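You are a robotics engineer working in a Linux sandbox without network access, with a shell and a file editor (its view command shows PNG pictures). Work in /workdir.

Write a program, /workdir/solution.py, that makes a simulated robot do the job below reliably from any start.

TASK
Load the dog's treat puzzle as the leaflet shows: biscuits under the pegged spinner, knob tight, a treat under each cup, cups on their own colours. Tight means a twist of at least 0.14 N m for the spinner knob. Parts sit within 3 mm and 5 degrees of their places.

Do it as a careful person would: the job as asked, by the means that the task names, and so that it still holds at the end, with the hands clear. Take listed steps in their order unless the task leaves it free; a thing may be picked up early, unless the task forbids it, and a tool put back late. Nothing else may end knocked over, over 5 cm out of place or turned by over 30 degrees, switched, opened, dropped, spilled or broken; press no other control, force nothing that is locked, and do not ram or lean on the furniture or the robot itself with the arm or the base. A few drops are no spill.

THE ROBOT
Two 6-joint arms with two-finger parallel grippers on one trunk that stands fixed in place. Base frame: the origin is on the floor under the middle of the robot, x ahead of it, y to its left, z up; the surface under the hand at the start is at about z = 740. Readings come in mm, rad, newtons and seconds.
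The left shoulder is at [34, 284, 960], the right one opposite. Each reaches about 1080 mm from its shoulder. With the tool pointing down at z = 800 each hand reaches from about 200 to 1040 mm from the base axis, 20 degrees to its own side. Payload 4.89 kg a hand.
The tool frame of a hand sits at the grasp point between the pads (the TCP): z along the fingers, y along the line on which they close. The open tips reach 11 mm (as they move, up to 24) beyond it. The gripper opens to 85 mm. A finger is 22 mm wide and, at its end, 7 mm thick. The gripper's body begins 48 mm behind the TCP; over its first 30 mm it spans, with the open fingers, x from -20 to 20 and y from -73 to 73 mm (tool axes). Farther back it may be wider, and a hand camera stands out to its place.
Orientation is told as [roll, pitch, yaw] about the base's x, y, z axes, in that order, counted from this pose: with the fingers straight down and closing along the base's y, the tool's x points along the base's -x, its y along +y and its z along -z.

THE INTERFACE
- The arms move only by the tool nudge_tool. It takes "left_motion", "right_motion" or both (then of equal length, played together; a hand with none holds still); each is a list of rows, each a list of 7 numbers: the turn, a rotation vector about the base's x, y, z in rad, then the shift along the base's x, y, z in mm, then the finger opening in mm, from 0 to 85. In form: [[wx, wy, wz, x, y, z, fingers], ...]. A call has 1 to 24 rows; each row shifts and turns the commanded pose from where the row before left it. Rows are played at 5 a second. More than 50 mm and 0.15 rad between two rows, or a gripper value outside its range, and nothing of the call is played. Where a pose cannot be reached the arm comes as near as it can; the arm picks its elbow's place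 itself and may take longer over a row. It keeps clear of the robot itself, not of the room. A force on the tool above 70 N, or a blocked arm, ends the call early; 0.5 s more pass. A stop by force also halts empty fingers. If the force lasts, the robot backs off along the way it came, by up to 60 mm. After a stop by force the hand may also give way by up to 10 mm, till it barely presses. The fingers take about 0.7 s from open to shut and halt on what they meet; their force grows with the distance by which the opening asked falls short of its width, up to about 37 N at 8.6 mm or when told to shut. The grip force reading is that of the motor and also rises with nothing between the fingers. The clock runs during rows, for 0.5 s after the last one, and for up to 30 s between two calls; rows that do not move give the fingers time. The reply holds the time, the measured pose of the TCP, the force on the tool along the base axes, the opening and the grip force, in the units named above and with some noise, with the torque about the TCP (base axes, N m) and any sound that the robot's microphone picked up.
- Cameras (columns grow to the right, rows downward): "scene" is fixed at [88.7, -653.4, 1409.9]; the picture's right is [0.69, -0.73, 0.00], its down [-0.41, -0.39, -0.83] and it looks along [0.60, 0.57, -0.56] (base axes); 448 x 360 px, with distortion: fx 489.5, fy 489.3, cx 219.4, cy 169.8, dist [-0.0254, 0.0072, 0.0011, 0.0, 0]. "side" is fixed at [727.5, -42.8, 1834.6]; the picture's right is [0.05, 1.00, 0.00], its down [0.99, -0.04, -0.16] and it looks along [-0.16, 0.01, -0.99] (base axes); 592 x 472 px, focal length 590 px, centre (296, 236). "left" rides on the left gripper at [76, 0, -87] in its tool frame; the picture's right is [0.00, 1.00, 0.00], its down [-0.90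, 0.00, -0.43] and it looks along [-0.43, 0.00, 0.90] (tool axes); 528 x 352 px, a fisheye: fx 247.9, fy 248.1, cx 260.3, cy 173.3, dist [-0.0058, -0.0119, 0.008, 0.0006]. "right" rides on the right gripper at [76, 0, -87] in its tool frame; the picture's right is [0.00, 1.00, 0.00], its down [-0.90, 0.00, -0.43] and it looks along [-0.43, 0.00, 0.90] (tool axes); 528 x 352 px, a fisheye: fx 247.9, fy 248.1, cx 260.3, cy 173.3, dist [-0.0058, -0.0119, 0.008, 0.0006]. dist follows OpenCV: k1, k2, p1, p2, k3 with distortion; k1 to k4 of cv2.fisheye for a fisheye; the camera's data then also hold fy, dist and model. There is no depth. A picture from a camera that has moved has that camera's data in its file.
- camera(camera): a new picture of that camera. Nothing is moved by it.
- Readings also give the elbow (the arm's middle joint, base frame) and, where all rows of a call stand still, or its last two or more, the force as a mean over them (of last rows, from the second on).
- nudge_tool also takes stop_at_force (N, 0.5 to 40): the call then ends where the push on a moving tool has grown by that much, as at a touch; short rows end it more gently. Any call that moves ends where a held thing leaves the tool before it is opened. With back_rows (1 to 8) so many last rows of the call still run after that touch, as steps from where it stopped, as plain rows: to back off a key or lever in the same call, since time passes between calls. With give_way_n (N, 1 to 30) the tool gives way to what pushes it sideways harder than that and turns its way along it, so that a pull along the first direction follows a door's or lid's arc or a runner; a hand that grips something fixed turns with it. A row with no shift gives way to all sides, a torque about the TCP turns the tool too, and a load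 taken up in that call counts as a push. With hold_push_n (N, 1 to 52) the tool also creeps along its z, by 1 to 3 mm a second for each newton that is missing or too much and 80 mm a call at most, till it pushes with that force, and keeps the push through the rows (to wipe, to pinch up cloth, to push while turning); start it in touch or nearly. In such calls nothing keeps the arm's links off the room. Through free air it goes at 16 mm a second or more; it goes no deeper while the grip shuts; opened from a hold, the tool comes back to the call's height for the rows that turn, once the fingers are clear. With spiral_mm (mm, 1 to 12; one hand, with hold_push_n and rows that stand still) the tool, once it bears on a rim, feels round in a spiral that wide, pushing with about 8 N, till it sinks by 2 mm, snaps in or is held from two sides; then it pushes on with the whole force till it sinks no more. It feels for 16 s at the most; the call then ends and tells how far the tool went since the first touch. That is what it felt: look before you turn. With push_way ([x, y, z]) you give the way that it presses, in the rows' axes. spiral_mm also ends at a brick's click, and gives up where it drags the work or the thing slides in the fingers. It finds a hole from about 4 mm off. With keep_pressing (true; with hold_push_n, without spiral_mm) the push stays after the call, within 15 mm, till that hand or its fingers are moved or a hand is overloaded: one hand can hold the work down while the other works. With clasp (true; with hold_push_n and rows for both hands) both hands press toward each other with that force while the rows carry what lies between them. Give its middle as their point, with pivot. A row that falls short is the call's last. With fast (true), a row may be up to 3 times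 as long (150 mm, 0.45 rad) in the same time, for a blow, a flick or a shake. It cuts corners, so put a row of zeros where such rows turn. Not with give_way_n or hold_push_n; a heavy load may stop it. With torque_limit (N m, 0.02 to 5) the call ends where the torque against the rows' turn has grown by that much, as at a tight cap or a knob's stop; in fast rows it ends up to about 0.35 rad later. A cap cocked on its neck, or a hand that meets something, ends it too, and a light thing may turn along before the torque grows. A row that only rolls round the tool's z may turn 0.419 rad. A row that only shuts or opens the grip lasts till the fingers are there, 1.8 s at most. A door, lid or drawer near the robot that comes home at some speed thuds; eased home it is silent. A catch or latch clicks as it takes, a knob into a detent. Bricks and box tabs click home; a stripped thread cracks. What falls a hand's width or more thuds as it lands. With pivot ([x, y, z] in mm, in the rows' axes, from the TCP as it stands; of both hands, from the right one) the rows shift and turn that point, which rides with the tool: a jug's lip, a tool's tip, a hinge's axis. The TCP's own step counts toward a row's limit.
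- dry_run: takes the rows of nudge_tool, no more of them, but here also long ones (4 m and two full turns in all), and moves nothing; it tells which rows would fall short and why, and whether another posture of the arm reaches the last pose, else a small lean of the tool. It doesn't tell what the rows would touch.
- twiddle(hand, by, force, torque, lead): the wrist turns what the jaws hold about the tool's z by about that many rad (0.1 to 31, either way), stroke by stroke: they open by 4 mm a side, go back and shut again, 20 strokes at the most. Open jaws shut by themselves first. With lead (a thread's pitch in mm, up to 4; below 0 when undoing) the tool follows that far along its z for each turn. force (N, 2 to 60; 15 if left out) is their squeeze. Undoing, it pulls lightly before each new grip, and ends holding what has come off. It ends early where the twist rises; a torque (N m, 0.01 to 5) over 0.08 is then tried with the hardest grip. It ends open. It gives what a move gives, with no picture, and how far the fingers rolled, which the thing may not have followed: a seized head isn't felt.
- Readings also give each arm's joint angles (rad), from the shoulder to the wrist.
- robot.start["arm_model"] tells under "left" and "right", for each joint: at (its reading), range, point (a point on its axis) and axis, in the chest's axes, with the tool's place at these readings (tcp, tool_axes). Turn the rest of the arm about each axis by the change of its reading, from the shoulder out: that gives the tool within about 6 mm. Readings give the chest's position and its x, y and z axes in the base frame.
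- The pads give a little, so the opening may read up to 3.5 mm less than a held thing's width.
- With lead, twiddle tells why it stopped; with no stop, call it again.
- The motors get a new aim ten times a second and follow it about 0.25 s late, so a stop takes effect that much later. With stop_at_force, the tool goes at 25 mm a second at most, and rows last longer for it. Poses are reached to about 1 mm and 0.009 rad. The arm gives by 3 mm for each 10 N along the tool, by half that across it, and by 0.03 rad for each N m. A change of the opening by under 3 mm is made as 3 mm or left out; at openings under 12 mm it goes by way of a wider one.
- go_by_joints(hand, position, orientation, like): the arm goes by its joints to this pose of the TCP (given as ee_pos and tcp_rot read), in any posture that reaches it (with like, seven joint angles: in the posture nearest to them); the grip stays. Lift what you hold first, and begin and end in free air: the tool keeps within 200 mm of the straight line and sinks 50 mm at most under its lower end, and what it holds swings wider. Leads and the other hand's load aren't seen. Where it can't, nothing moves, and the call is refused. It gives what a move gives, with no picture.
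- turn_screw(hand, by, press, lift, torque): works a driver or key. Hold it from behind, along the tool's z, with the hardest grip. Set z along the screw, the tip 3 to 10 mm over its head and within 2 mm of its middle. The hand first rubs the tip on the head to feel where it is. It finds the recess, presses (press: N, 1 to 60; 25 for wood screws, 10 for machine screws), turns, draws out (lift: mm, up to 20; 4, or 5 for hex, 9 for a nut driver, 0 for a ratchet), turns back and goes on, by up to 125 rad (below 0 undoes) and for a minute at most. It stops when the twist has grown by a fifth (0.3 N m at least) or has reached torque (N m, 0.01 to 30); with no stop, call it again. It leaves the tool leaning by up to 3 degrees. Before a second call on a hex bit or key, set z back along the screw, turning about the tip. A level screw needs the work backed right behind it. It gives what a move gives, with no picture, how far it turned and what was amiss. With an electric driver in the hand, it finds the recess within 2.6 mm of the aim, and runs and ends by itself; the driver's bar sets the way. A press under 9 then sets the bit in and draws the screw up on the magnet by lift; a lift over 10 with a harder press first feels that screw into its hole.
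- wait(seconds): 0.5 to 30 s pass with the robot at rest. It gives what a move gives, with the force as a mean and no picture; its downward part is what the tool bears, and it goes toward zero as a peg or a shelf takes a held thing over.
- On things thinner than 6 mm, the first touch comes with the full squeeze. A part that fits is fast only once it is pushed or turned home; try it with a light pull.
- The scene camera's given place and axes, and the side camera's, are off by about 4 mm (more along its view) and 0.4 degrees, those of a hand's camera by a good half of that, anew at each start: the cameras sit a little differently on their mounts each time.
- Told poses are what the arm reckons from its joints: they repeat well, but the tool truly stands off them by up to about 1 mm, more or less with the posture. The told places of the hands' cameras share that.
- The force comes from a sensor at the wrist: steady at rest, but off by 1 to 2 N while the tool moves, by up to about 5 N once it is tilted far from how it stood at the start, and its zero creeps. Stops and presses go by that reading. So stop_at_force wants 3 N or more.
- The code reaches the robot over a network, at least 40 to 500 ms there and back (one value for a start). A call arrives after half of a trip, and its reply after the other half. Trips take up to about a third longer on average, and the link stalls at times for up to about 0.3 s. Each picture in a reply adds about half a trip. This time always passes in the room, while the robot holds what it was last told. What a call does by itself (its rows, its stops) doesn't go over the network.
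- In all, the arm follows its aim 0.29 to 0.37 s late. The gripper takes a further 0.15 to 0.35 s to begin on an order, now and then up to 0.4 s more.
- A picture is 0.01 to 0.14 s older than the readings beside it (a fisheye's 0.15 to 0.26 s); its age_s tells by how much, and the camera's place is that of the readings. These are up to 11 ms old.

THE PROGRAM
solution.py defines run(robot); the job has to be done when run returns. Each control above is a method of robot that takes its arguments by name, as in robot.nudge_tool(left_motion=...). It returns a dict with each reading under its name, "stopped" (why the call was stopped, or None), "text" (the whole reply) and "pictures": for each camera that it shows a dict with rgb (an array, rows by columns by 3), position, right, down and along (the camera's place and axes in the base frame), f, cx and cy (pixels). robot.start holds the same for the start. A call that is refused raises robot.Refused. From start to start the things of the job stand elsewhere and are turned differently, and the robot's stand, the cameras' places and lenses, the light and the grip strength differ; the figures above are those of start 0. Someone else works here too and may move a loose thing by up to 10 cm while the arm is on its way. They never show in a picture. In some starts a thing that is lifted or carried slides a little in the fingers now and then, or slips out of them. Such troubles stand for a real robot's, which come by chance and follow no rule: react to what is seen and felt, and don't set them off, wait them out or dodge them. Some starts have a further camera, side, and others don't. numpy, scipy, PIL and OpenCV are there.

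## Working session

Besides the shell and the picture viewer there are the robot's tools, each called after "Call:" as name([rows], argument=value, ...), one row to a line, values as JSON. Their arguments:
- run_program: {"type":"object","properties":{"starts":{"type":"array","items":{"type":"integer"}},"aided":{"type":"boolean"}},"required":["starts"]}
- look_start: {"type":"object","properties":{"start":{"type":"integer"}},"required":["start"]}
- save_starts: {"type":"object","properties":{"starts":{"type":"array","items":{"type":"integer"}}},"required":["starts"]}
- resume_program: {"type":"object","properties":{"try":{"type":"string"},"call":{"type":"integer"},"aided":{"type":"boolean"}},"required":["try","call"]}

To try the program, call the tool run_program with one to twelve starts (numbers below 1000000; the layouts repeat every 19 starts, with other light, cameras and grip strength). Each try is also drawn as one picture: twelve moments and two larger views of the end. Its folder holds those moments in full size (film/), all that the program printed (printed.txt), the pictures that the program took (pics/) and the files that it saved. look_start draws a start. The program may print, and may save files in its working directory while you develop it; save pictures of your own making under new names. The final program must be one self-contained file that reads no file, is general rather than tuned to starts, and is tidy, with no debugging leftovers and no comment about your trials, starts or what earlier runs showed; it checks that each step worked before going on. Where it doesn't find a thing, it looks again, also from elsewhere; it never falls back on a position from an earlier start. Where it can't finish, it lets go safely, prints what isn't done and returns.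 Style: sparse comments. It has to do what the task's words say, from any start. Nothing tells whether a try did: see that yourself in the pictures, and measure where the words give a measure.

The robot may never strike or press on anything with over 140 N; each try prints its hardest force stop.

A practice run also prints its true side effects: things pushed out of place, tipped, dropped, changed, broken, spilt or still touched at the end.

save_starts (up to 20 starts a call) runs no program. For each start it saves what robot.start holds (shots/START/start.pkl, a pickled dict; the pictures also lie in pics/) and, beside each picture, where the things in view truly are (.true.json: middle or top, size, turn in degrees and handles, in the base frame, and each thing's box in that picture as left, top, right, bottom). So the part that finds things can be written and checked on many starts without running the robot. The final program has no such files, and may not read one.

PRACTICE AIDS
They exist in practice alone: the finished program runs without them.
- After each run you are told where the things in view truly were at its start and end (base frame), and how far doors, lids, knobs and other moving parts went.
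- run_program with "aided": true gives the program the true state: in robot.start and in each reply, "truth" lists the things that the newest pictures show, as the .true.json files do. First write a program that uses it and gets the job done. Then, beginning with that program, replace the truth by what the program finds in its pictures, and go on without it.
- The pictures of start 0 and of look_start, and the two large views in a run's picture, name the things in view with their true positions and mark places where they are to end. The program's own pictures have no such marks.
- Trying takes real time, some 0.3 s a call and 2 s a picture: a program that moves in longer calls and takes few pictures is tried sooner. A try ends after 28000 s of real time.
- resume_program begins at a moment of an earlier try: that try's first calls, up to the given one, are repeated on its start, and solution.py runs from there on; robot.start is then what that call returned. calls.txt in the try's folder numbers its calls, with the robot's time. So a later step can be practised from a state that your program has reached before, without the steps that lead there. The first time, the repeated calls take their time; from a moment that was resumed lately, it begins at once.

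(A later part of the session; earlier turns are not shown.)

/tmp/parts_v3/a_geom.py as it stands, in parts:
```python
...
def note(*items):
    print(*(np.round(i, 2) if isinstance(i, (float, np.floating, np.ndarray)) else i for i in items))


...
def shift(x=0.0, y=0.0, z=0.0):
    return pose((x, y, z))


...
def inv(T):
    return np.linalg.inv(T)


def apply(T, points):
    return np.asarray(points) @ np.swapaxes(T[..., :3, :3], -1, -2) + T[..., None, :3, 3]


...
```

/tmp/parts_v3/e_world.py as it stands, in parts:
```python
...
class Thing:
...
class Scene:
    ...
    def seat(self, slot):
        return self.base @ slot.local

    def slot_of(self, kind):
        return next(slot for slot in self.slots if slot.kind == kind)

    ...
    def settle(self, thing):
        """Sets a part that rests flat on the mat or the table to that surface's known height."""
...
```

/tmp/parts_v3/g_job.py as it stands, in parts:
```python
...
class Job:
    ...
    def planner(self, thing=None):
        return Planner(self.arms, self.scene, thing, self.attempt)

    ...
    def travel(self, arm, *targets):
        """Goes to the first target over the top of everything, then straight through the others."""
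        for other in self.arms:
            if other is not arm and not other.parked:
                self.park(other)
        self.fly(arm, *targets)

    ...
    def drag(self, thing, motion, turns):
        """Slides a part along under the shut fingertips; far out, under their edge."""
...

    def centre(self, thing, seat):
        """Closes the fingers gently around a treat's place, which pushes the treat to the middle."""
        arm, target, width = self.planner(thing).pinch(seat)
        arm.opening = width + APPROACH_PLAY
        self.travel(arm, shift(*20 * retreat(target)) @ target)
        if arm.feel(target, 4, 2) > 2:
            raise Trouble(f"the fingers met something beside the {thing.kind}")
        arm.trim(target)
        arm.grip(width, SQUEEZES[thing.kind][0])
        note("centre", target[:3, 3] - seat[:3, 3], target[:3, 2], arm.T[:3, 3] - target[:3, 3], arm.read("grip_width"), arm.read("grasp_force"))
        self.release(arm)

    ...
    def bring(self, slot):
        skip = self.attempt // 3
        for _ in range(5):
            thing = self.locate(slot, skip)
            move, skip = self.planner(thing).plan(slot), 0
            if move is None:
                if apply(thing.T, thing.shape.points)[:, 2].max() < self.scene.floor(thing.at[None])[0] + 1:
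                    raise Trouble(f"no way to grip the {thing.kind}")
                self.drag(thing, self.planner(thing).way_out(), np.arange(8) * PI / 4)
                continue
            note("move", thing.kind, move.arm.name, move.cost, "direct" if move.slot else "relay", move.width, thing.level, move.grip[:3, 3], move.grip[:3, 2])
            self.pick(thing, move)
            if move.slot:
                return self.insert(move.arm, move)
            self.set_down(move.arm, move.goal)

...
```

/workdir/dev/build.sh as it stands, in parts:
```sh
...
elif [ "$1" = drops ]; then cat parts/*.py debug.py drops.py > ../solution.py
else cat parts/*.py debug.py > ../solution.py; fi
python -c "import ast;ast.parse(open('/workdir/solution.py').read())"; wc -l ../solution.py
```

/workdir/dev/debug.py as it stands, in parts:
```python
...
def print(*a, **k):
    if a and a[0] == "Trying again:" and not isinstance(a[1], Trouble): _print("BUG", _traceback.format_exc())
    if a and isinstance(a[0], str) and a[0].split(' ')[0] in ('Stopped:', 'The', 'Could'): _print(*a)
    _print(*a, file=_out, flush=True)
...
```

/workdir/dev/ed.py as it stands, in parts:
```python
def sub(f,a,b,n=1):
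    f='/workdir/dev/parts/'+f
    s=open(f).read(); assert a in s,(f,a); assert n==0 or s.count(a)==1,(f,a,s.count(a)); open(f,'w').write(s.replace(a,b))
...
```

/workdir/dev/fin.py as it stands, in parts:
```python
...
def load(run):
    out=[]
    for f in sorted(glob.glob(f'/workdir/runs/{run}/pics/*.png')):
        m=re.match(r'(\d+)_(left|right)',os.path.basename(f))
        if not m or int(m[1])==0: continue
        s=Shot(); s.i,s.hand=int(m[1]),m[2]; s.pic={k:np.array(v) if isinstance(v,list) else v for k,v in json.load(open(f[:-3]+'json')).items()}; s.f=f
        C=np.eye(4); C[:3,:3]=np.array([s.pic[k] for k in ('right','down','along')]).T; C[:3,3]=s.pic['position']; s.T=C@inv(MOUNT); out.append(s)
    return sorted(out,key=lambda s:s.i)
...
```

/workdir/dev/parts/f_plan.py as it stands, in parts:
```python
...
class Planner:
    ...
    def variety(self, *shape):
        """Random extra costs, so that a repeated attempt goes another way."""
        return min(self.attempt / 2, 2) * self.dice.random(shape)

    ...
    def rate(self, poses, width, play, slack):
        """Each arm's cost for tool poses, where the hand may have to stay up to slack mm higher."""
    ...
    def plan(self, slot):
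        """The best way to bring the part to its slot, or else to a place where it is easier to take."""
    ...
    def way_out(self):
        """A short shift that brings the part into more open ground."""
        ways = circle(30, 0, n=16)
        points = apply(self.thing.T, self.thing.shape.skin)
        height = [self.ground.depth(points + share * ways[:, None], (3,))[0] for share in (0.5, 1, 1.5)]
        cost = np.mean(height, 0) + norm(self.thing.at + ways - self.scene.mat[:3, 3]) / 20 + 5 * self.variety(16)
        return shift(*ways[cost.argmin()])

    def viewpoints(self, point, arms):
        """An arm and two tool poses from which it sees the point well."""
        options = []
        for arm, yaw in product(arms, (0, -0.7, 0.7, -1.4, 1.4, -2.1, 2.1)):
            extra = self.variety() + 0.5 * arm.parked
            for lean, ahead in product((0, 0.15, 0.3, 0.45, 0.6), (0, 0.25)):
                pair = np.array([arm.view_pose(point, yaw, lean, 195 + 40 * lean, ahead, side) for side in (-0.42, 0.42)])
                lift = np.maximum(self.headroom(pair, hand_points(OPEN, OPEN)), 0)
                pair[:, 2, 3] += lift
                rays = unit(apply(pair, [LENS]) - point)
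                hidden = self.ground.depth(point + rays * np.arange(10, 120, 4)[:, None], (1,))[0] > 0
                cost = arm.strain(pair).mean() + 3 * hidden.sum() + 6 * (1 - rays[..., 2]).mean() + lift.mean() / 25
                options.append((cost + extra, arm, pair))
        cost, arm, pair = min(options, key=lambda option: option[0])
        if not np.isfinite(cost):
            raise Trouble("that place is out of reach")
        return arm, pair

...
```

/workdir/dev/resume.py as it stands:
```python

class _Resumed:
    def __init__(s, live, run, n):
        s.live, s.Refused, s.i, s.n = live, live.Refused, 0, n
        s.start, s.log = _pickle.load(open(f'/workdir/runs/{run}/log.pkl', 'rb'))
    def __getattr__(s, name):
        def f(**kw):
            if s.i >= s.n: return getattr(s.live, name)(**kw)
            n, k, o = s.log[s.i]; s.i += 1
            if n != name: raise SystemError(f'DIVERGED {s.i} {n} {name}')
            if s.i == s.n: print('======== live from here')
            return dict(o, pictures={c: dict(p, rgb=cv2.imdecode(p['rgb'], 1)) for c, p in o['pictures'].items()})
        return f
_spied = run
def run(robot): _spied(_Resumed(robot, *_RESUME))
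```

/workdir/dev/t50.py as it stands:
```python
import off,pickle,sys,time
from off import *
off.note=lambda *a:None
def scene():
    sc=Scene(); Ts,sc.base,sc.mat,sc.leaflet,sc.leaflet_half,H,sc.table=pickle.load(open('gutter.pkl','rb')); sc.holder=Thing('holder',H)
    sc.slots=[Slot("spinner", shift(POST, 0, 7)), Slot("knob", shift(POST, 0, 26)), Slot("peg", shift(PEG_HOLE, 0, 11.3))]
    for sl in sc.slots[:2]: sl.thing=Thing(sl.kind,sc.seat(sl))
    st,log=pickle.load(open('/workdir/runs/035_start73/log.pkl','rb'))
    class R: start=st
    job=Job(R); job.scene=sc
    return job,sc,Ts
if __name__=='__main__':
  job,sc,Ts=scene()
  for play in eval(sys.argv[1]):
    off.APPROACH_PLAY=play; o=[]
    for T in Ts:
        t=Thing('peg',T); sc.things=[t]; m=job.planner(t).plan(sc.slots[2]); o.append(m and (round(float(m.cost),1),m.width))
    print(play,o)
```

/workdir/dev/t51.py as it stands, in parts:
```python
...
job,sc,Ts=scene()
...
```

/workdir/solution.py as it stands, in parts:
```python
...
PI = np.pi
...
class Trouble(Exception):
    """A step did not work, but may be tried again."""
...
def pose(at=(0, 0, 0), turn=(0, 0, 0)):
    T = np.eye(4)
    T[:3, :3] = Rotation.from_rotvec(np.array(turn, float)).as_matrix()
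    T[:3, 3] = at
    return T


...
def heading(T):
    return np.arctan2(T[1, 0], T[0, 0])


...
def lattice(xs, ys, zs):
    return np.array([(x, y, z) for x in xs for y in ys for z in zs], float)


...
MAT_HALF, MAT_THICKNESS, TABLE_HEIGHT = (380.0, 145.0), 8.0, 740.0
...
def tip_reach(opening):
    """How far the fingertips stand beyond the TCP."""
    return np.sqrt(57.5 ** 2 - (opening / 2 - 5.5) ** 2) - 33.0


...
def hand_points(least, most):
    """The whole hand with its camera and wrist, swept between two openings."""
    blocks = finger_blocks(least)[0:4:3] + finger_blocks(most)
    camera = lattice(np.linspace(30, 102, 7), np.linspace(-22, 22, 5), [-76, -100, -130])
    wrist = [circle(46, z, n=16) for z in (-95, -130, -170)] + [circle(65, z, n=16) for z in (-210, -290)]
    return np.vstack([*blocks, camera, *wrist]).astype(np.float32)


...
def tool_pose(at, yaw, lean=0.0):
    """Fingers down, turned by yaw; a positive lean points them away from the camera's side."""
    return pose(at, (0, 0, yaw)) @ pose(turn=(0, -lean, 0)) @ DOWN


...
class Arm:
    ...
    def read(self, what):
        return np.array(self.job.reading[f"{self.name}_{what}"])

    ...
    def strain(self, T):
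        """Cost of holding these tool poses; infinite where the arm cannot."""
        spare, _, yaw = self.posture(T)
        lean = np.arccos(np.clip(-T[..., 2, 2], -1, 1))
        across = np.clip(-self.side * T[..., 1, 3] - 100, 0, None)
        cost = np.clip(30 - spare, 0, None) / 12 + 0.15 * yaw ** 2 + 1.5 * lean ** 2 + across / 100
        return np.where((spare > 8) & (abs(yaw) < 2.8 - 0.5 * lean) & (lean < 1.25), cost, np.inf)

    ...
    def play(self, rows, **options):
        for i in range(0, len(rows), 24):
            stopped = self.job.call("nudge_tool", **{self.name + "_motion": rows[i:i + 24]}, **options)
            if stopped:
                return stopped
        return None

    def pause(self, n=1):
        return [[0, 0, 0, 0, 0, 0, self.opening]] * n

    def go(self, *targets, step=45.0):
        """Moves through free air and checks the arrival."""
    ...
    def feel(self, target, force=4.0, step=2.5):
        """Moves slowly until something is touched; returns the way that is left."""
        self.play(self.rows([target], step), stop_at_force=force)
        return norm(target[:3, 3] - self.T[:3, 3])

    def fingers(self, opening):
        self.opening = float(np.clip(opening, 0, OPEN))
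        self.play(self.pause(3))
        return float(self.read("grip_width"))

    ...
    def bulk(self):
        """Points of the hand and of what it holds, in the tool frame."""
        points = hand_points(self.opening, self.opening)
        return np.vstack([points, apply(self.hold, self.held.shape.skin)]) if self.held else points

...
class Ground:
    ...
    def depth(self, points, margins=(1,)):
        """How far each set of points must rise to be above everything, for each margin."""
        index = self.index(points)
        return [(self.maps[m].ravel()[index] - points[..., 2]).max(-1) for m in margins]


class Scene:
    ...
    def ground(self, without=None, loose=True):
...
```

```bash
cd /workdir/dev; cat > t52.py <<'EOF'
from t51 import *
cases=pickle.load(open('rests.pkl','rb'))+[('peg',T) for T in Ts[:3]]
keep=(sc.base,sc.mat,sc.leaflet,sc.holder.T)
for dx,dy,end in ((0,-60,1),(50,-100,-1),(50,20,1)):
    M=shift(dx,dy); sc.base,sc.mat,sc.leaflet,sc.holder.T=[M@T for T in keep]
    for sl in sc.slots[:2]: sl.thing=Thing(sl.kind,sc.seat(sl))
    res={}
    for kind,T in cases:
        T=M@T; x=apply(inv(sc.leaflet),[T[:3,3]])[0,0]; T=sc.leaflet@shift(end*270-x)@inv(sc.leaflet)@T
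        t=Thing(kind,T.copy()); sc.things=[t]; sc.settle(t); m=job.planner(t).plan(sc.slot_of(kind))
        res.setdefault(kind,[]).append(f"{m.cost:.0f}/{m.width:.0f}" if m else f"NONE(y{apply(inv(sc.mat),[T[:3,3]])[0,1]:.0f} z{T[2,3]:.0f} a{T[0,2]:.1f},{T[1,2]:.1f},{T[2,2]:.1f})")
    print(T[:3,3])
    for k,v in res.items(): print(' ',k,sum(x[0]=='N' for x in v),'of',len(v),' '.join(v))
EOF
time python t52.py
```

```text
[ 931.47 -219.77  751.28]
  treat 0 of 16 7/20 17/17 16/17 8/20 5/20 16/20 4/20 16/20 5/20 16/20 4/20 18/17 5/20 17/17 18/17 17/17
  knob 0 of 16 7/30 7/30 8/30 8/30 7/30 15/30 8/30 15/22 7/30 16/22 16/22 16/30 7/30 9/30 7/30 10/30
  peg 5 of 19 6/16 27/16 4/16 27/16 NONE(y158 z748 a0.1,1.0,-0.0) NONE(y154 z748 a0.2,1.0,-0.0) 26/16 30/9 26/16 NONE(y153 z748 a0.1,-1.0,0.0) NONE(y156 z748 a-0.2,-1.0,0.0) 27/16 27/16 29/9 31/16 10/16 28/9 NONE(y151 z751 a0.6,-0.8,-0.2) 28/9
  red 0 of 16 2/41 15/41 15/41 9/41 1/41 15/41 7/41 9/41 6/41 15/41 9/41 7/41 2/41 15/41 7/41 5/41
  biscuit 0 of 16 9/46 13/46 9/46 10/46 9/46 13/46 12/20 9/46 10/46 13/46 11/46 9/46 12/20 13/46 9/46 9/46
[981.33 280.22 751.45]
  treat 0 of 16 7/20 15/20 17/17 7/20 6/20 16/20 6/20 18/17 5/20 18/17 7/20 18/20 6/20 19/17 19/17 17/17
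  knob 0 of 16 7/30 7/30 8/30 11/30 8/30 19/30 8/30 16/22 7/30 16/22 16/30 16/30 8/30 11/30 8/30 10/30
  peg 6 of 19 6/16 26/16 5/16 26/16 NONE(y158 z748 a0.1,1.0,-0.0) NONE(y154 z748 a0.2,1.0,-0.0) 26/16 NONE(y162 z748 a-0.5,0.9,0.1) 26/16 NONE(y153 z748 a0.1,-1.0,0.0) NONE(y156 z748 a-0.2,-1.0,0.0) 27/16 28/16 27/9 30/16 8/16 28/9 NONE(y151 z751 a0.6,-0.8,-0.2) 28/9
  red 0 of 16 2/41 16/41 15/41 17/41 2/41 16/41 7/41 16/41 6/41 15/41 8/41 7/41 2/41 13/41 7/41 9/41
  biscuit 0 of 16 11/46 13/46 11/46 12/20 13/46 13/46 10/46 11/46 10/46 12/46 12/46 9/46 12/46 13/46 10/46 9/46
[ 981.47 -139.77  751.28]
  treat 1 of 16 9/20 17/17 17/17 NONE(y154 z752 a-0.1,0.7,0.7) 6/20 19/17 7/20 16/20 6/20 16/20 7/20 18/20 6/20 21/20 21/17 17/17
  knob 1 of 16 7/30 7/30 8/30 12/30 8/30 NONE(y159 z755 a0.3,-1.0,0.0) 8/30 17/30 8/30 17/30 16/30 16/30 8/30 9/30 8/30 9/30
  peg 11 of 19 6/16 27/16 4/16 28/16 NONE(y158 z748 a0.1,1.0,-0.0) NONE(y154 z748 a0.2,1.0,-0.0) 27/16 NONE(y162 z747 a-0.5,0.9,0.1) 29/16 NONE(y153 z748 a0.1,-1.0,0.0) NONE(y156 z748 a-0.2,-1.0,0.0) 29/16 28/16 NONE(y162 z748 a-0.4,0.9,0.0) NONE(y157 z750 a0.7,-0.7,-0.1) NONE(y161 z749 a-0.5,0.8,0.2) NONE(y151 z751 a0.6,-0.8,-0.2) NONE(y151 z751 a0.6,-0.8,-0.2) NONE(y151 z751 a0.6,-0.8,-0.2)
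  red 1 of 16 3/41 16/41 17/41 19/41 2/41 16/41 7/41 NONE(y161 z762 a0.1,-1.0,-0.0) 7/41 17/41 10/41 7/41 4/41 17/41 7/41 8/41
  biscuit 1 of 16 10/46 13/46 10/46 12/46 10/46 13/46 13/20 10/46 10/46 13/46 NONE(y161 z752 a-0.2,0.1,1.0) 10/46 12/20 13/46 10/46 10/46
real	2m5.406s
user	1m47.660s
sys	0m17.772s
```

```bash
cd /workdir/dev; cat > /tmp/e.py <<'EOF'
from ed import *
sub('f_plan.py', '''    def viewpoints(self, point, arms):
''', '''    def gutter_run(self):
        """For a part in the gap before the leaflet: cost, arm and the way of shut fingers that push it out at an end."""
        leaflet, end = self.scene.leaflet, self.scene.leaflet_half + 45
        x, y, _ = apply(inv(leaflet) @ self.thing.T, self.thing.shape.points).T
        options = [(np.inf, None, None)]
        if abs(x).min() < end - 15 and y.max() > -30:
            for way, across, lean in product((-1, 1), (-12, -16, -22), (0, 0.3)):
                start = (way * x).min() - 16
                tips = apply(leaflet, lattice(way * np.linspace(start, end, 30), [across], [MAT_THICKNESS + 2 + 11 * lean]))
                poses = np.array([tool_pose(tip, heading(leaflet) + PI / 2, lean) for tip in tips]) @ shift(z=-tip_reach(0))
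                extra = (end - start) / 50 + abs(across - y.mean()) / 4 + 5 * lean + 4 * self.variety()
                options += zip(self.rate(poses, 0, 0, -0.5).max(1) + extra, self.arms, [poses] * 2)
        return min(options, key=lambda option: option[0])

    def viewpoints(self, point, arms):
''')
sub('g_job.py', '''    def centre(self, thing, seat):
''', '''    def dislodge(self, thing):
        """Shifts a part that cannot be gripped where it lies."""
        cost, arm, poses = self.planner(thing).gutter_run()
        note("dislodge", thing.kind, thing.at, cost)
        if not np.isfinite(cost):
            return self.drag(thing, self.planner(thing).way_out(), np.arange(8) * PI / 4)
        arm.opening = 0.0
        self.travel(arm, shift(z=40) @ poses[0])
        if arm.feel(poses[0]) > 3:
            raise Trouble(f"the fingers met something beside the {thing.kind}")
        arm.feel(poses[-1], 6, 5)
        note("pushed", poses[0][:3, 3], poses[-1][:3, 3], arm.T[:3, 3], arm.read("contact_force"))
        thing.T = shift(*(arm.T - poses[0])[:3, 3]) @ thing.T
        arm.go(shift(z=40) @ arm.T, step=10)

    def centre(self, thing, seat):
''')
sub('g_job.py', '''                self.drag(thing, self.planner(thing).way_out(), np.arange(8) * PI / 4)
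                continue
''', '''                self.dislodge(thing)
                continue
''')
EOF
PYTHONPATH=. python /tmp/e.py; cat > t53.py <<'EOF'
from t51 import *
cases=pickle.load(open('rests.pkl','rb'))
keep=(sc.base,sc.mat,sc.leaflet,sc.holder.T)
for dx,dy in ((0,-60),(50,-100),(50,20)):
    M=shift(dx,dy); sc.base,sc.mat,sc.leaflet,sc.holder.T=[M@T for T in keep]
    for sl in sc.slots[:2]: sl.thing=Thing(sl.kind,sc.seat(sl))
    o=[]
    for kind,T in cases[::3]:
        t=Thing(kind,M@T); sc.things=[t]; c,a,P=job.planner(t).gutter_run()
        o.append(f"{kind[0]}{t.at[1]:.0f}:"+(f"{a.name[0]}{P[-1][1,3]:.0f},{apply(inv(sc.mat),[(P[0]@shift(z=tip_reach(0)))[:3,3]])[0,1]:.0f},{P[0][0,2]:.1f}" if a else 'NONE'))
    print(dx,dy,' '.join(o))
EOF
python t53.py
cat > gutter.py <<'EOF'

_aim = Job.take_aim
def _dropping(self, arm, slot, local):
    if not hasattr(self, '_rng'):
        self._rng = np.random.default_rng(int(abs(self.robot.start['left_ee_pos'][0] * 1000 + self.robot.start['right_ee_pos'][1] * 10)))
        S = self.scene.slots
        self._todo = [S[i] for i in (self._rng.integers(2), 3, 4, 5 + self._rng.integers(3), 8 + self._rng.integers(3)) if self._rng.random() < 0.8]
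    if slot in self._todo:
        self._todo.remove(slot); r = self._rng; best = None
        for _ in range(300):
            a = r.uniform(0, 2 * PI); G = tool_pose((0, 0, 0), r.uniform(-1, 1)); G = pose(turn=r.uniform(0, 0.9) * np.array([np.cos(a), np.sin(a), 0])) @ G
            at = apply(self.scene.mat, [(r.uniform(-170, 170), r.uniform(153, 162), 0)])[0]
            G = shift(*(at - (G @ arm.hold)[:3, 3])) @ G
            pts = np.vstack([arm.bulk(), hand_points(arm.opening, arm.opening + 16)])
            up = self.planner().ground.depth(apply(G, pts), (2,))[0] + 2; G = shift(z=up) @ G
            if np.isfinite(arm.strain(G)) and (best is None or abs(up - 32) < best[0]): best = (abs(up - 32), G)
        if best:
            G = best[1]; self.travel(arm, G)
            o = arm.opening; arm.fingers(o + 16); arm.play(arm.pause(3)); arm.go(shift(z=40) @ arm.T); arm.fingers(o)
            print('DROP', slot.kind, (G @ arm.hold)[:3, 3], G[:3, 2])
            raise Trouble('test drop')
    return _aim(self, arm, slot, local)
Job.take_aim = _dropping
EOF
sed -i 's#^else cat#elif [ "$1" = gutter ]; then cat parts/*.py debug.py gutter.py > ../solution.py\nelse cat#' build.sh; ./build.sh gutter
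```

```text
0 -60 t9:r-210,148,0.3 t-80:r-210,154,0.3 t110:l310,154,0.3 t-94:r-210,158,0.3 t54:l310,158,0.3 t-67:r-210,158,0.3 k99:l310,158,0.3 k26:l310,158,0.3 k68:l310,158,0.3 k51:l310,158,0.3 k-78:r-210,158,0.3 p-46:r-210,154,0.3 p188:l310,158,0.3 p180:l310,158,0.3 p-66:r-210,158,0.3 p76:l310,158,0.3 r78:l310,154,0.3 r4:l310,148,0.3 r54:l310,154,0.3 r-98:r-210,158,0.3 r-58:r-210,154,0.3 r27:l310,154,0.3 b-93:r-210,154,0.3 b179:l310,158,0.3 b-62:r-210,158,0.3 b10:l310,154,0.3 b172:l310,148,0.3
50 -100 t-31:NONE t-120:r-250,154,0.3 t70:NONE t-134:r-250,158,0.3 t14:NONE t-107:r-250,154,0.3 k59:NONE k-14:NONE k28:NONE k11:NONE k-118:r-250,158,0.3 p-86:r-250,148,0.3 p148:l270,158,0.3 p140:l270,158,0.3 p-106:r-250,148,0.3 p36:NONE r38:NONE r-36:NONE r14:NONE r-138:r-250,158,0.3 r-98:r-250,148,0.3 r-13:NONE b-133:r-250,154,0.3 b139:l270,158,0.3 b-102:r-250,148,0.3 b-30:NONE b132:l270,148,0.3
50 20 t89:l390,148,0.3 t-0:NONE t190:l390,154,0.3 t-14:NONE t134:l390,158,0.3 t13:NONE k179:l390,158,0.3 k106:l390,154,0.3 k148:l390,158,0.3 k131:l390,158,0.3 k2:NONE p34:NONE p268:l390,158,0.3 p260:l390,158,0.3 p14:NONE p156:l390,158,0.3 r158:l390,154,0.3 r84:NONE r134:l390,154,0.3 r-18:NONE r22:NONE r107:l390,148,0.3 b-13:NONE b259:l390,158,0.3 b18:NONE b90:NONE b252:l390,154,0.3
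1698 ../solution.py
```

```bash
cd /workdir && ls && ls dev dev/parts && cat dev/build.sh && wc -l solution.py dev/final_v3.py && ls runs | tail -20
```

```text
dev
pics
runs
shots
solution.py
start0
v
dev:
build.sh
cam0.py
collect.py
data
debug.py
drops.py
ed.py
ends.py
eng.py
exp1.py
exp2.py
exp3.py
fin.py
final_v2.py
final_v3.py
gutter.pkl
gutter.py
hold.pkl
lib0.py
meas.py
mont.py
off.py
p.sh
parts
pics.py
pics2.py
px.pkl
px2.pkl
px2.py
px3.py
px4.py
replay.py
rests.pkl
resume.py
rp.py
runv.py
strip.py
t1.py
t10.py
t11.py
t12.py
t13.py
t14.py
t15.py
t16.py
t17.py
t18.out
t18.py
t19.py
t2.py
t20.py
t21.py
t22.py
t23.py
t24.py
t25.py
t26.py
t27.py
t28.py
t29.py
t3.py
t30.py
t31.py
t32.py
t33.py
t34.py
t35.py
t36.py
t37.py
t38.py
t39.py
t4.py
t40.py
t41.py
t42.py
t43.py
t44.py
t45.py
t46.py
t47.py
t48.py
t49.py
t5.py
t50.py
t51.py
t52.py
t53.py
t6.py
t7.py
t8.py
t9.py
truth.py

dev/parts:
a_geom.py
b_models.py
c_vision.py
d_arm.py
e_world.py
f_plan.py
g_job.py
#!/bin/bash
cd /workdir/dev
if [ "$1" = final ]; then python strip.py
elif [ "$1" = resume ]; then (cat parts/*.py debug.py resume.py; echo "_RESUME = ('$2', $3)") > ../solution.py
elif [ "$1" = drops ]; then cat parts/*.py debug.py drops.py > ../solution.py
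elif [ "$1" = gutter ]; then cat parts/*.py debug.py gutter.py > ../solution.py
else cat parts/*.py debug.py > ../solution.py; fi
python -c "import ast;ast.parse(open('/workdir/solution.py').read())"; wc -l ../solution.py
  1698 solution.py
  1578 dev/final_v3.py
  3276 total
036_start85
036_start86
036_start87
036_start88
036_start89
036_start90
036_start91
036_start92
037_start100
037_start101
037_start108
037_start109
037_start110
037_start93
037_start94
037_start95
037_start96
037_start97
037_start98
037_start99
```

```bash
cd /workdir && diff -ru /tmp/parts_v3 dev/parts; cat dev/gutter.py
```

```text
diff -ru /tmp/parts_v3/f_plan.py dev/parts/f_plan.py
--- /tmp/parts_v3/f_plan.py	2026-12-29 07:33:54.168944587 +0000
+++ dev/parts/f_plan.py	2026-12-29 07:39:23.836942176 +0000
@@ -1,10 +1,13 @@
 # ---------------------------------------------------------------- planning
 
-# Where the pads can bear: heading of the grip, width, places along the part, lowest and highest point.
-FLANKS = {"biscuit": [(PI / 2, 45.7, (-4, 4), -8, 8), (0, 20.3, (16.7,), -8, 8), (0, 20.3, (-16.7,), -8, 8)],
-          "spinner": [(0, 36, (-8, -4, 0, 4, 8), -7, 7)], "knob": [(0, 29.8, (0,), -4.5, 9.5)],
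-          "peg": [(0, 16, (0,), 2.7, 22.5)], "treat": [(0, 20, (0,), -6.6, 6.6)],
-          **{colour: [(0, 41.4, (0,), -10, 15)] for colour in CUPS}}
+# Where the pads can bear: turn of the grip, width, places along the part, lowest and highest point.
+SIDES, LENGTH, FACES = (0, 0, 0), (0, 0, PI / 2), (PI / 2, 0, 0)
+FLANKS = {"biscuit": [(LENGTH, 45.7, (-4, 4), -8, 8), (SIDES, 20.3, (16.7,), -8, 8), (SIDES, 20.3, (-16.7,), -8, 8)],
+          "spinner": [(SIDES, 36, (-8, -4, 0, 4, 8), -7, 7)],
+          "knob": [(SIDES, 29.8, (0,), -4.5, 9.5), (FACES, 22, (0,), -10, 10)],
+          "peg": [(SIDES, 16, (0,), 2.7, 22.5), (SIDES, 9, (0,), -23, -3)],
+          "treat": [(SIDES, 20, (0,), -6.6, 6.6), (FACES, 17, (0,), -7.5, 7.5)],
+          **{colour: [(SIDES, 41.4, (0,), -10, 15)] for colour in CUPS}}
 LEANS = [0.0, PI] + [s * a for a in (0.15, 0.3, 0.45, 0.6, 0.8, 1.0, 1.3, 1.57, 2.0, 2.4) for s in (-1, 1)]
 TURNS = np.array([spin(k * PI / 12) for k in range(24)])
 APPROACH_PLAY, RELEASE_PLAY = 13.0, 8.0
@@ -24,9 +27,11 @@
             x, _, z = apply(inv(tip), flank).T
             held = (abs(x) < 9.5) & (z < 0)
             bite = min(np.ptp(flank[held, 2]), 1.4 * -z[held].min()) if held.any() else 0
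-            if bite > 4.2 and (kind != "spinner" or abs(lean) < 0.7):
+            wider = apply(inv(pose(turn=turn) @ tip), SHAPES[kind].points)
+            wider = (abs(wider[:, 0]) < 12) & (abs(wider[:, 1]) > width / 2 + 1) & (wider[:, 2] < 1)
+            if bite > 4.2 and not wider.any() and (kind != "spinner" or abs(lean) < 0.7):
                 cost = 20 / bite + (x[held].mean() / 5) ** 2 + 0.02 * abs(across) + abs(np.mean(places)) / 6
-                rows.append((turns @ spin(turn) @ tip @ shift(z=-tip_reach(width)), cost, lean == across == 0))
+                rows.append((turns @ pose(turn=turn) @ tip @ shift(z=-tip_reach(width)), cost, lean == across == 0))
         self.width = width
         self.poses, self.cost, self.axial = map(np.array, zip(*rows))
 
@@ -168,6 +173,20 @@
         cost = np.mean(height, 0) + norm(self.thing.at + ways - self.scene.mat[:3, 3]) / 20 + 5 * self.variety(16)
         return shift(*ways[cost.argmin()])
 
+    def gutter_run(self):
+        """For a part in the gap before the leaflet: cost, arm and the way of shut fingers that push it out at an end."""
+        leaflet, end = self.scene.leaflet, self.scene.leaflet_half + 45
+        x, y, _ = apply(inv(leaflet) @ self.thing.T, self.thing.shape.points).T
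+        options = [(np.inf, None, None)]
+        if abs(x).min() < end - 15 and y.max() > -30:
+            for way, across, lean in product((-1, 1), (-12, -16, -22), (0, 0.3)):
+                start = (way * x).min() - 16
+                tips = apply(leaflet, lattice(way * np.linspace(start, end, 30), [across], [MAT_THICKNESS + 2 + 11 * lean]))
+                poses = np.array([tool_pose(tip, heading(leaflet) + PI / 2, lean) for tip in tips]) @ shift(z=-tip_reach(0))
+                extra = (end - start) / 50 + abs(across - y.mean()) / 4 + 5 * lean + 4 * self.variety()
+                options += zip(self.rate(poses, 0, 0, -0.5).max(1) + extra, self.arms, [poses] * 2)
+        return min(options, key=lambda option: option[0])
+
     def viewpoints(self, point, arms):
         """An arm and two tool poses from which it sees the point well."""
         options = []
diff -ru /tmp/parts_v3/g_job.py dev/parts/g_job.py
--- /tmp/parts_v3/g_job.py	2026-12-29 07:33:54.168964423 +0000
+++ dev/parts/g_job.py	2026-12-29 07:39:23.837516757 +0000
@@ -342,6 +342,21 @@
         arm.play(arm.pause(3) + rows + arm.pause(2), hold_push_n=3, push_way=[0, 0, -1])
         arm.go(shift(z=15) @ arm.T, step=4)
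 
+    def dislodge(self, thing):
+        """Shifts a part that cannot be gripped where it lies."""
+        cost, arm, poses = self.planner(thing).gutter_run()
+        note("dislodge", thing.kind, thing.at, cost)
+        if not np.isfinite(cost):
+            return self.drag(thing, self.planner(thing).way_out(), np.arange(8) * PI / 4)
+        arm.opening = 0.0
+        self.travel(arm, shift(z=40) @ poses[0])
+        if arm.feel(poses[0]) > 3:
+            raise Trouble(f"the fingers met something beside the {thing.kind}")
+        arm.feel(poses[-1], 6, 5)
+        note("pushed", poses[0][:3, 3], poses[-1][:3, 3], arm.T[:3, 3], arm.read("contact_force"))
+        thing.T = shift(*(arm.T - poses[0])[:3, 3]) @ thing.T
+        arm.go(shift(z=40) @ arm.T, step=10)
+
     def centre(self, thing, seat):
         """Closes the fingers gently around a treat's place, which pushes the treat to the middle."""
         arm, target, width = self.planner(thing).pinch(seat)
@@ -427,7 +442,7 @@
             if move is None:
                 if apply(thing.T, thing.shape.points)[:, 2].max() < self.scene.floor(thing.at[None])[0] + 1:
                     raise Trouble(f"no way to grip the {thing.kind}")
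-                self.drag(thing, self.planner(thing).way_out(), np.arange(8) * PI / 4)
+                self.dislodge(thing)
                 continue
             note("move", thing.kind, move.arm.name, move.cost, "direct" if move.slot else "relay", move.width, thing.level, move.grip[:3, 3], move.grip[:3, 2])
             self.pick(thing, move)

_aim = Job.take_aim
def _dropping(self, arm, slot, local):
    if not hasattr(self, '_rng'):
        self._rng = np.random.default_rng(int(abs(self.robot.start['left_ee_pos'][0] * 1000 + self.robot.start['right_ee_pos'][1] * 10)))
        S = self.scene.slots
        self._todo = [S[i] for i in (self._rng.integers(2), 3, 4, 5 + self._rng.integers(3), 8 + self._rng.integers(3)) if self._rng.random() < 0.8]
    if slot in self._todo:
        self._todo.remove(slot); r = self._rng; best = None
        for _ in range(300):
            a = r.uniform(0, 2 * PI); G = tool_pose((0, 0, 0), r.uniform(-1, 1)); G = pose(turn=r.uniform(0, 0.9) * np.array([np.cos(a), np.sin(a), 0])) @ G
            at = apply(self.scene.mat, [(r.uniform(-170, 170), r.uniform(153, 162), 0)])[0]
            G = shift(*(at - (G @ arm.hold)[:3, 3])) @ G
            pts = np.vstack([arm.bulk(), hand_points(arm.opening, arm.opening + 16)])
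            up = self.planner().ground.depth(apply(G, pts), (2,))[0] + 2; G = shift(z=up) @ G
            if np.isfinite(arm.strain(G)) and (best is None or abs(up - 32) < best[0]): best = (abs(up - 32), G)
        if best:
            G = best[1]; self.travel(arm, G)
            o = arm.opening; arm.fingers(o + 16); arm.play(arm.pause(3)); arm.go(shift(z=40) @ arm.T); arm.fingers(o)
            print('DROP', slot.kind, (G @ arm.hold)[:3, 3], G[:3, 2])
            raise Trouble('test drop')
    return _aim(self, arm, slot, local)
Job.take_aim = _dropping
```

```bash
cd /workdir/dev && cat parts/a_geom.py parts/b_models.py parts/d_arm.py
```

```text
"""Loads the dog's treat puzzle: biscuits, spinner, knob, peg, treats, cups.

Parts are found with the hand cameras by fitting outline models. Poses are 4x4 matrices in mm.
"""
from functools import lru_cache
from itertools import product

import cv2
import numpy as np
from scipy import ndimage
from scipy.spatial.transform import Rotation

PI = np.pi
UP = np.array([0.0, 0.0, 1.0])
HANDS = ("left", "right")


class Trouble(Exception):
    """A step did not work, but may be tried again."""


class Hopeless(Exception):
    """The job cannot go on."""


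# A degenerate picture or plan counts as a failed step, too.
MISHAPS = (Trouble, ArithmeticError, LookupError, ValueError, cv2.error)


def note(*items):
    print(*(np.round(i, 2) if isinstance(i, (float, np.floating, np.ndarray)) else i for i in items))


# ---------------------------------------------------------------- geometry

def pose(at=(0, 0, 0), turn=(0, 0, 0)):
    T = np.eye(4)
    T[:3, :3] = Rotation.from_rotvec(np.array(turn, float)).as_matrix()
    T[:3, 3] = at
    return T


def shift(x=0.0, y=0.0, z=0.0):
    return pose((x, y, z))


def spin(angle):
    return pose(turn=(0, 0, angle))


def inv(T):
    return np.linalg.inv(T)


def apply(T, points):
    return np.asarray(points) @ np.swapaxes(T[..., :3, :3], -1, -2) + T[..., None, :3, 3]


def rotvec(T):
    return Rotation.from_matrix(T[:3, :3]).as_rotvec()


def norm(v):
    return np.linalg.norm(v, axis=-1)


def unit(v):
    return v / (norm(v)[..., None] + 1e-12)


def wrap(angle, period=2 * PI):
    return (angle + period / 2) % period - period / 2


def heading(T):
    return np.arctan2(T[1, 0], T[0, 0])


def circle(r, z, x=0.0, y=0.0, n=48, ry=None):
    a = np.arange(n) * 2 * PI / n
    return np.c_[x + r * np.cos(a), y + (ry or r) * np.sin(a), np.full(n, float(z))]


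def lathe(profile, x=0.0, y=0.0):
    return np.vstack([circle(r, z, x, y) for r, z in profile])


def oblong(hx, hy, z, x=0.0, corner=0.01):
    a = np.linspace(0, PI / 2, 5)
    return np.vstack([np.c_[x + sx * (hx - corner) + corner * np.cos(a + k * PI / 2),
                            sy * (hy - corner) + corner * np.sin(a + k * PI / 2), np.full(5, float(z))]
                      for k, (sx, sy) in enumerate([(1, 1), (-1, 1), (-1, -1), (1, -1)])])


def lattice(xs, ys, zs):
    return np.array([(x, y, z) for x in xs for y in ys for z in zs], float)


# ---------------------------------------------------------------- models

class Shape:
    """Convex solids with their colours, and marks (loop, +1 if light or -1 if dark) on faces."""

    def __init__(self, solids, colours, marks=(), step=1.5, slab=False):
        self.solids, self.marks, self.step, self.slab = solids, marks, step, slab
        self.colours = [colours] * len(solids) if isinstance(colours, str) else colours
        self.points = np.vstack(solids)
        self.skin = np.vstack([self.points[::7] * [s, s, 1] for s in (1, 0.6, 0.3)])
        self.core = np.ptp(self.points, axis=0).min() / 2


def bone(colour, half, x, y, r, waist, holes=(), step=1.5, bevels=(0.01, 0.4)):
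    profile = [(bevels[0], -half), (0, bevels[0] - half), (0, half - bevels[1]), (bevels[1], half)]
    lobes = [lathe([(r - inset, z) for inset, z in profile], a * x, b * y) for a in (-1, 1) for b in (-1, 1)]
    bar = np.vstack([lattice([-x, x], [inset - waist, waist - inset], [z]) for inset, z in profile])
    marks = [(circle(radius, s * half, at), -1) for at, radius in holes for s in (-1, 1)]
    return Shape(lobes + [bar], colour, marks, step)


def cup(colour):
    return Shape([lathe([(20.9, -18), (20.5, 15.2), (18.3, 18)])], colour, step=2)


def base_shape(collars):
    slab = np.vstack([oblong(140, 88, z, corner=12) for z in (-BASE_HEIGHT, -0.4)])
    rings = [lathe([(16.6, 0), (16.6, 8.7), (15.2, 10)], *at) for at in COLLARS]
    post = [lathe([(7, 0), (7, 14), (6, 15)], POST), lathe([(3.8, 15), (3.8, 25.2), (3, 26)], POST)]
    marks = [(oblong(13.05, 26, 0, x, 1), -1) for x in WELLS] + [(circle(5.15, 0, PEG_HOLE), -1)]
    return Shape([slab] + rings + post, ["base", *collars, "knob", "knob"], marks, 2.5, slab=True)


# The frames of base and mat lie in the middle of their top faces; the base's x points to the collars.
BASE_HEIGHT = 28.0
POST, PEG_HOLE, WELLS = -40.0, -8.0, (-96.0, 16.0)
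COLLARS = [(98.0, 55.0), (98.0, 0.0), (98.0, -55.0)]
MAT_HALF, MAT_THICKNESS, TABLE_HEIGHT = (380.0, 145.0), 8.0, 740.0
HOLDER, LEAFLET_FOOT, LEAFLET_SLOPE = (189.4, 95.2, 10.0), 175.0, 2.2
CUPS = ("blue", "orange", "red")
BONES = ("biscuit", "spinner")
REVERSIBLE = (*BONES, "treat")
SOFT = ("biscuit", "treat")
COUNTS = {"biscuit": 2, "spinner": 1, "knob": 1, "peg": 1, "treat": 3, "blue": 1, "orange": 1, "red": 1}
SHAPES = {
    "biscuit": bone("biscuit", 8, 16.55, 4.0, 6.15, 6.3, step=1.2, bevels=(1.2, 0.6)),
    "spinner": bone("spinner", 7, 56, 15, 20.9, 18, [(0, 7.3), (-32, 5.15), (32, 5.15)], 2.5),
    "knob": Shape([lathe([(11, -11), (11, -5.5)]), lathe([(13.9, -5.5), (14.9, -4.5), (14.9, 9.9), (13.8, 11)])],
                  "knob", [(circle(4.5, -11), -1)]),
    "peg": Shape([lathe([(3.5, -24.5), (4.5, -23.3), (4.5, 2.7)]), lathe([(8, 2.7), (8, 22.5), (6, 24.5)])], "peg"),
    "treat": Shape([lathe([(8.1, -8.5), (10, -6.6), (10, 6.6), (8.1, 8.5)])], "treat", step=1.0),
    "holder": Shape([lathe([(12, -10), (12, 9), (11, 10)])], "wood", [(circle(5, 10), -1)]),
    "mat": Shape([np.vstack([oblong(*MAT_HALF, z, corner=12) for z in (-MAT_THICKNESS, 0)])], "grey", step=8),
    "leaflet": Shape([np.vstack([lattice([-210, 210], [y, y + 1], [z]) for y, z in ((0, 0), (134, 265))])], "grey", step=6),
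    **{colour: cup(colour) for colour in CUPS},
}
# Against the spinner the knob cannot be mistaken for wood, so its colour may range more widely.
FITTED = {**SHAPES, "knob": Shape(SHAPES["knob"].solids, "cream", SHAPES["knob"].marks)}
# Least and greatest area that a part shows, in square mm.
SILHOUETTES = {"biscuit": (650, 1150), "spinner": (6000, 9500), "knob": (560, 900), "peg": (200, 640),
               "treat": (310, 450), **{colour: (1350, 2000) for colour in CUPS}}
PAW = [(0, -4.3, 5.8, 5.0)] + [(s * x, y, 2.5, 3.2) for s in (-1, 1) for x, y in ((2.85, 6.4), (7.9, 2.0))]
KNOB_TOP = lathe([(r, 11) for r in (1, 4, 7)])
PAW_GRID = lattice(*[np.linspace(-14, 14, 71)] * 2, [18]).reshape(71, 71, 3)

# Chroma (red-green, green-blue) from pale to deep, and its spread, once the mat is balanced to grey.
COLOURS = {"grey": ((0, 0), (0.001, 0), 0.06), "wood": ((0.04, 0.07), (0.085, 0.11), 0.03),
           "knob": ((0.008, 0.06), (0.032, 0.088), 0.021), "spinner": ((0.035, 0.21), (0.11, 0.32), 0.06),
           "biscuit": ((0.135, 0.12), (0.19, 0.16), 0.03), "treat": ((0.16, 0.058), (0.26, 0.09), 0.03),
           "orange": ((0.23, 0.14), (0.3, 0.21), 0.035), "red": ((0.28, 0.018), (0.46, 0.02), 0.04),
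           "blue": ((-0.08, -0.15), (-0.14, -0.24), 0.06), "peg": ((0.095, -0.16), (0.13, -0.24), 0.06),
           "base": ((-0.14, 0), (-0.3, 0.005), 0.05), "cream": ((0.006, 0.045), (0.06, 0.11), 0.045)}
GLARE = {"orange": (0.11, 0.09), "red": (0.17, 0.01), "blue": (-0.05, -0.1), "knob": (0.006, 0.04)}

DOWN, OVER = np.diag([-1.0, 1.0, -1.0, 1.0]), np.diag([1.0, -1.0, -1.0, 1.0])
LENS = np.array([76.0, 0.0, -87.0])
OPEN = 85.0


def tip_reach(opening):
    """How far the fingertips stand beyond the TCP."""
    return np.sqrt(57.5 ** 2 - (opening / 2 - 5.5) ** 2) - 33.0


def finger_blocks(opening):
    """Fingers, links and palm as point sets in the tool frame, each spanning a convex block."""
    tip, face = tip_reach(opening), opening / 2

    def block(half, lower, upper):
        rims = [lattice(np.linspace(-half, half, 5), np.linspace(y0, y1, 3), [z]) for y0, y1, z in (lower, upper)]
        return np.linspace(*rims, int(abs(upper[2] - lower[2]) / 6) + 2).reshape(-1, 3)

    side = [block(11, (face, face + 7, tip), (face, face + 15, tip - 36)),
            block(13.5, (face + 1, face + 16, tip - 37), (face + 3, face + 32, tip - 54)),
            block(19.5, (face + 1, face + 32, tip - 46), (6, 62, -85))]
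    return side + [b * [1, -1, 1] for b in side] + [block(22, (-36, 36, -70), (-36, 36, -80))]


@lru_cache(None)
def hand_points(least, most):
    """The whole hand with its camera and wrist, swept between two openings."""
    blocks = finger_blocks(least)[0:4:3] + finger_blocks(most)
    camera = lattice(np.linspace(30, 102, 7), np.linspace(-22, 22, 5), [-76, -100, -130])
    wrist = [circle(46, z, n=16) for z in (-95, -130, -170)] + [circle(65, z, n=16) for z in (-210, -290)]
    return np.vstack([*blocks, camera, *wrist]).astype(np.float32)


# ---------------------------------------------------------------- arms

def tool_pose(at, yaw, lean=0.0):
    """Fingers down, turned by yaw; a positive lean points them away from the camera's side."""
    return pose(at, (0, 0, yaw)) @ pose(turn=(0, -lean, 0)) @ DOWN


def raised(T, z):
    return shift(z=z - T[2, 3]) @ T


def retreat(T):
    """The steepest way up that runs along the pads."""
    return unit(UP - T[:3, 1] * T[2, 1])


class Arm:
    def __init__(self, job, name):
        self.job, self.name = job, name
        self.side = 1 if name == "left" else -1
        start = job.robot.start
        model = start["arm_model"][name]
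        points, across = np.array(model["point"]), np.array(model["axis"][1])
        self.shoulder = points[0] + start["chest position"]
        self.offset = (points[6] - points[0]) @ across
        roll = np.array(model["axis"][6])
        wrist = points[6] + roll * ((points[5] - points[6]) @ roll)
        links = np.diff(np.vstack([points[[1, 3, 4]], wrist, model["tcp"]]), axis=0)
        upper, fore, self.wrist, self.last_link = norm(links - np.outer(links @ across, across))
        self.length = upper + fore
        self.camera = Camera()
        self.opening, self.parked = OPEN, False
        self.held = self.hold = None

    def read(self, what):
        return np.array(self.job.reading[f"{self.name}_{what}"])

    @property
    def T(self):
        return pose(self.read("ee_pos"), Rotation.from_euler("xyz", self.read("tcp_rot")).as_rotvec()) @ DOWN

    def posture(self, T):
        """Spare reach, direction of the arm's plane and the hand's yaw against that plane."""
        z = T[..., :3, 2]
        w = T[..., :3, 3] - self.last_link * z - self.shoulder
        out = np.arctan2(w[..., 1], w[..., 0]) - np.arcsin(np.clip(self.offset / norm(w[..., :2]), -1, 1))
        across = np.stack([-np.sin(out), np.cos(out), 0 * out], -1)
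        spare = self.length - norm(w - self.offset * across - self.wrist * unit(np.cross(z, across)))
        yaw = np.arctan2(-T[..., 1, 0] - T[..., 0, 1], T[..., 1, 1] - T[..., 0, 0])
        return spare, out, wrap(yaw - out)

    def strain(self, T):
        """Cost of holding these tool poses; infinite where the arm cannot."""
        spare, _, yaw = self.posture(T)
        lean = np.arccos(np.clip(-T[..., 2, 2], -1, 1))
        across = np.clip(-self.side * T[..., 1, 3] - 100, 0, None)
        cost = np.clip(30 - spare, 0, None) / 12 + 0.15 * yaw ** 2 + 1.5 * lean ** 2 + across / 100
        return np.where((spare > 8) & (abs(yaw) < 2.8 - 0.5 * lean) & (lean < 1.25), cost, np.inf)

    def coordinates(self, T):
        _, out, yaw = self.posture(T)
        return np.r_[T[:3, 3], rotvec(T @ DOWN @ spin(-out - yaw)), out + yaw]

    def between(self, start, end, step):
        """Poses on the way from start to end, with the wrist turning the way its stop allows."""
        a, b = self.coordinates(start), self.coordinates(end)
        n = int(np.ceil(max(norm(b[:3] - a[:3]) / step, (norm(b[3:6] - a[3:6]) + abs(b[6] - a[6])) / 0.135, 1)))
        return [pose(c[:3], c[3:6]) @ spin(c[6]) @ DOWN for c in np.linspace(a, b, n + 1)[1:]]

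    def within_reach(self, T):
        for _ in range(4):
            spare, out, _ = self.posture(T)
            T = shift(np.cos(out) * min(spare - 5, 0), np.sin(out) * min(spare - 5, 0)) @ T
        return T

    def rows(self, targets, step):
        rows, last = [], self.T
        for target in targets:
            for T in self.between(last, target, step):
                rows.append([*rotvec(T @ inv(last)).tolist(), *(T[:3, 3] - last[:3, 3]).tolist(), self.opening])
                last = T
        return rows

    def play(self, rows, **options):
        for i in range(0, len(rows), 24):
            stopped = self.job.call("nudge_tool", **{self.name + "_motion": rows[i:i + 24]}, **options)
            if stopped:
                return stopped
        return None

    def pause(self, n=1):
        return [[0, 0, 0, 0, 0, 0, self.opening]] * n

    def go(self, *targets, step=45.0):
        """Moves through free air and checks the arrival."""
        for _ in range(3):
            stopped = self.play(self.rows(targets, step) + self.pause())
            if stopped:
                raise Trouble(f"{self.name} arm: {stopped}")
            miss = inv(targets[-1]) @ self.T
            if norm(miss[:3, 3]) < 3 and norm(rotvec(miss)) < 0.03:
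                return
            targets = targets[-1:]
        raise Trouble(f"{self.name} arm fell short")

    def trim(self, target):
        """Takes out what is left of the way to a pose that has nearly been reached."""
        miss = inv(target) @ self.T
        if norm(miss[:3, 3]) > 0.5 or norm(rotvec(miss)) > 0.008:
            self.play(self.rows([target], 2) + self.pause())

    def feel(self, target, force=4.0, step=2.5):
        """Moves slowly until something is touched; returns the way that is left."""
        self.play(self.rows([target], step), stop_at_force=force)
        return norm(target[:3, 3] - self.T[:3, 3])

    def fingers(self, opening):
        self.opening = float(np.clip(opening, 0, OPEN))
        self.play(self.pause(3))
        return float(self.read("grip_width"))

    def grip(self, width, squeeze):
        """Closes to squeeze mm under a part's width, with the shortest run-up; tells whether the width is right."""
        self.fingers(width - squeeze + 3.4)
        return abs(self.fingers(width - squeeze) - width) < 3.5

    def bulk(self):
        """Points of the hand and of what it holds, in the tool frame."""
        points = hand_points(self.opening, self.opening)
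        return np.vstack([points, apply(self.hold, self.held.shape.skin)]) if self.held else points

    def look(self):
        picture = self.job.robot.camera(camera=self.name)["pictures"][self.name]
        return View(picture, self.camera, self.T, float(self.read("grip_width")))

    def view_pose(self, point, yaw, lean, distance, ahead=0.25, side=0.0):
        """Tool pose from which the camera sees the point, clear of the fingers."""
        T = tool_pose((0, 0, 0), self.posture(tool_pose(point, 0))[1] + yaw, lean)
        T[:3, 3] = point - T[:3, :3] @ (LENS + distance * unit(np.array([-np.sin(ahead), side, np.cos(ahead)])))
        return T
```

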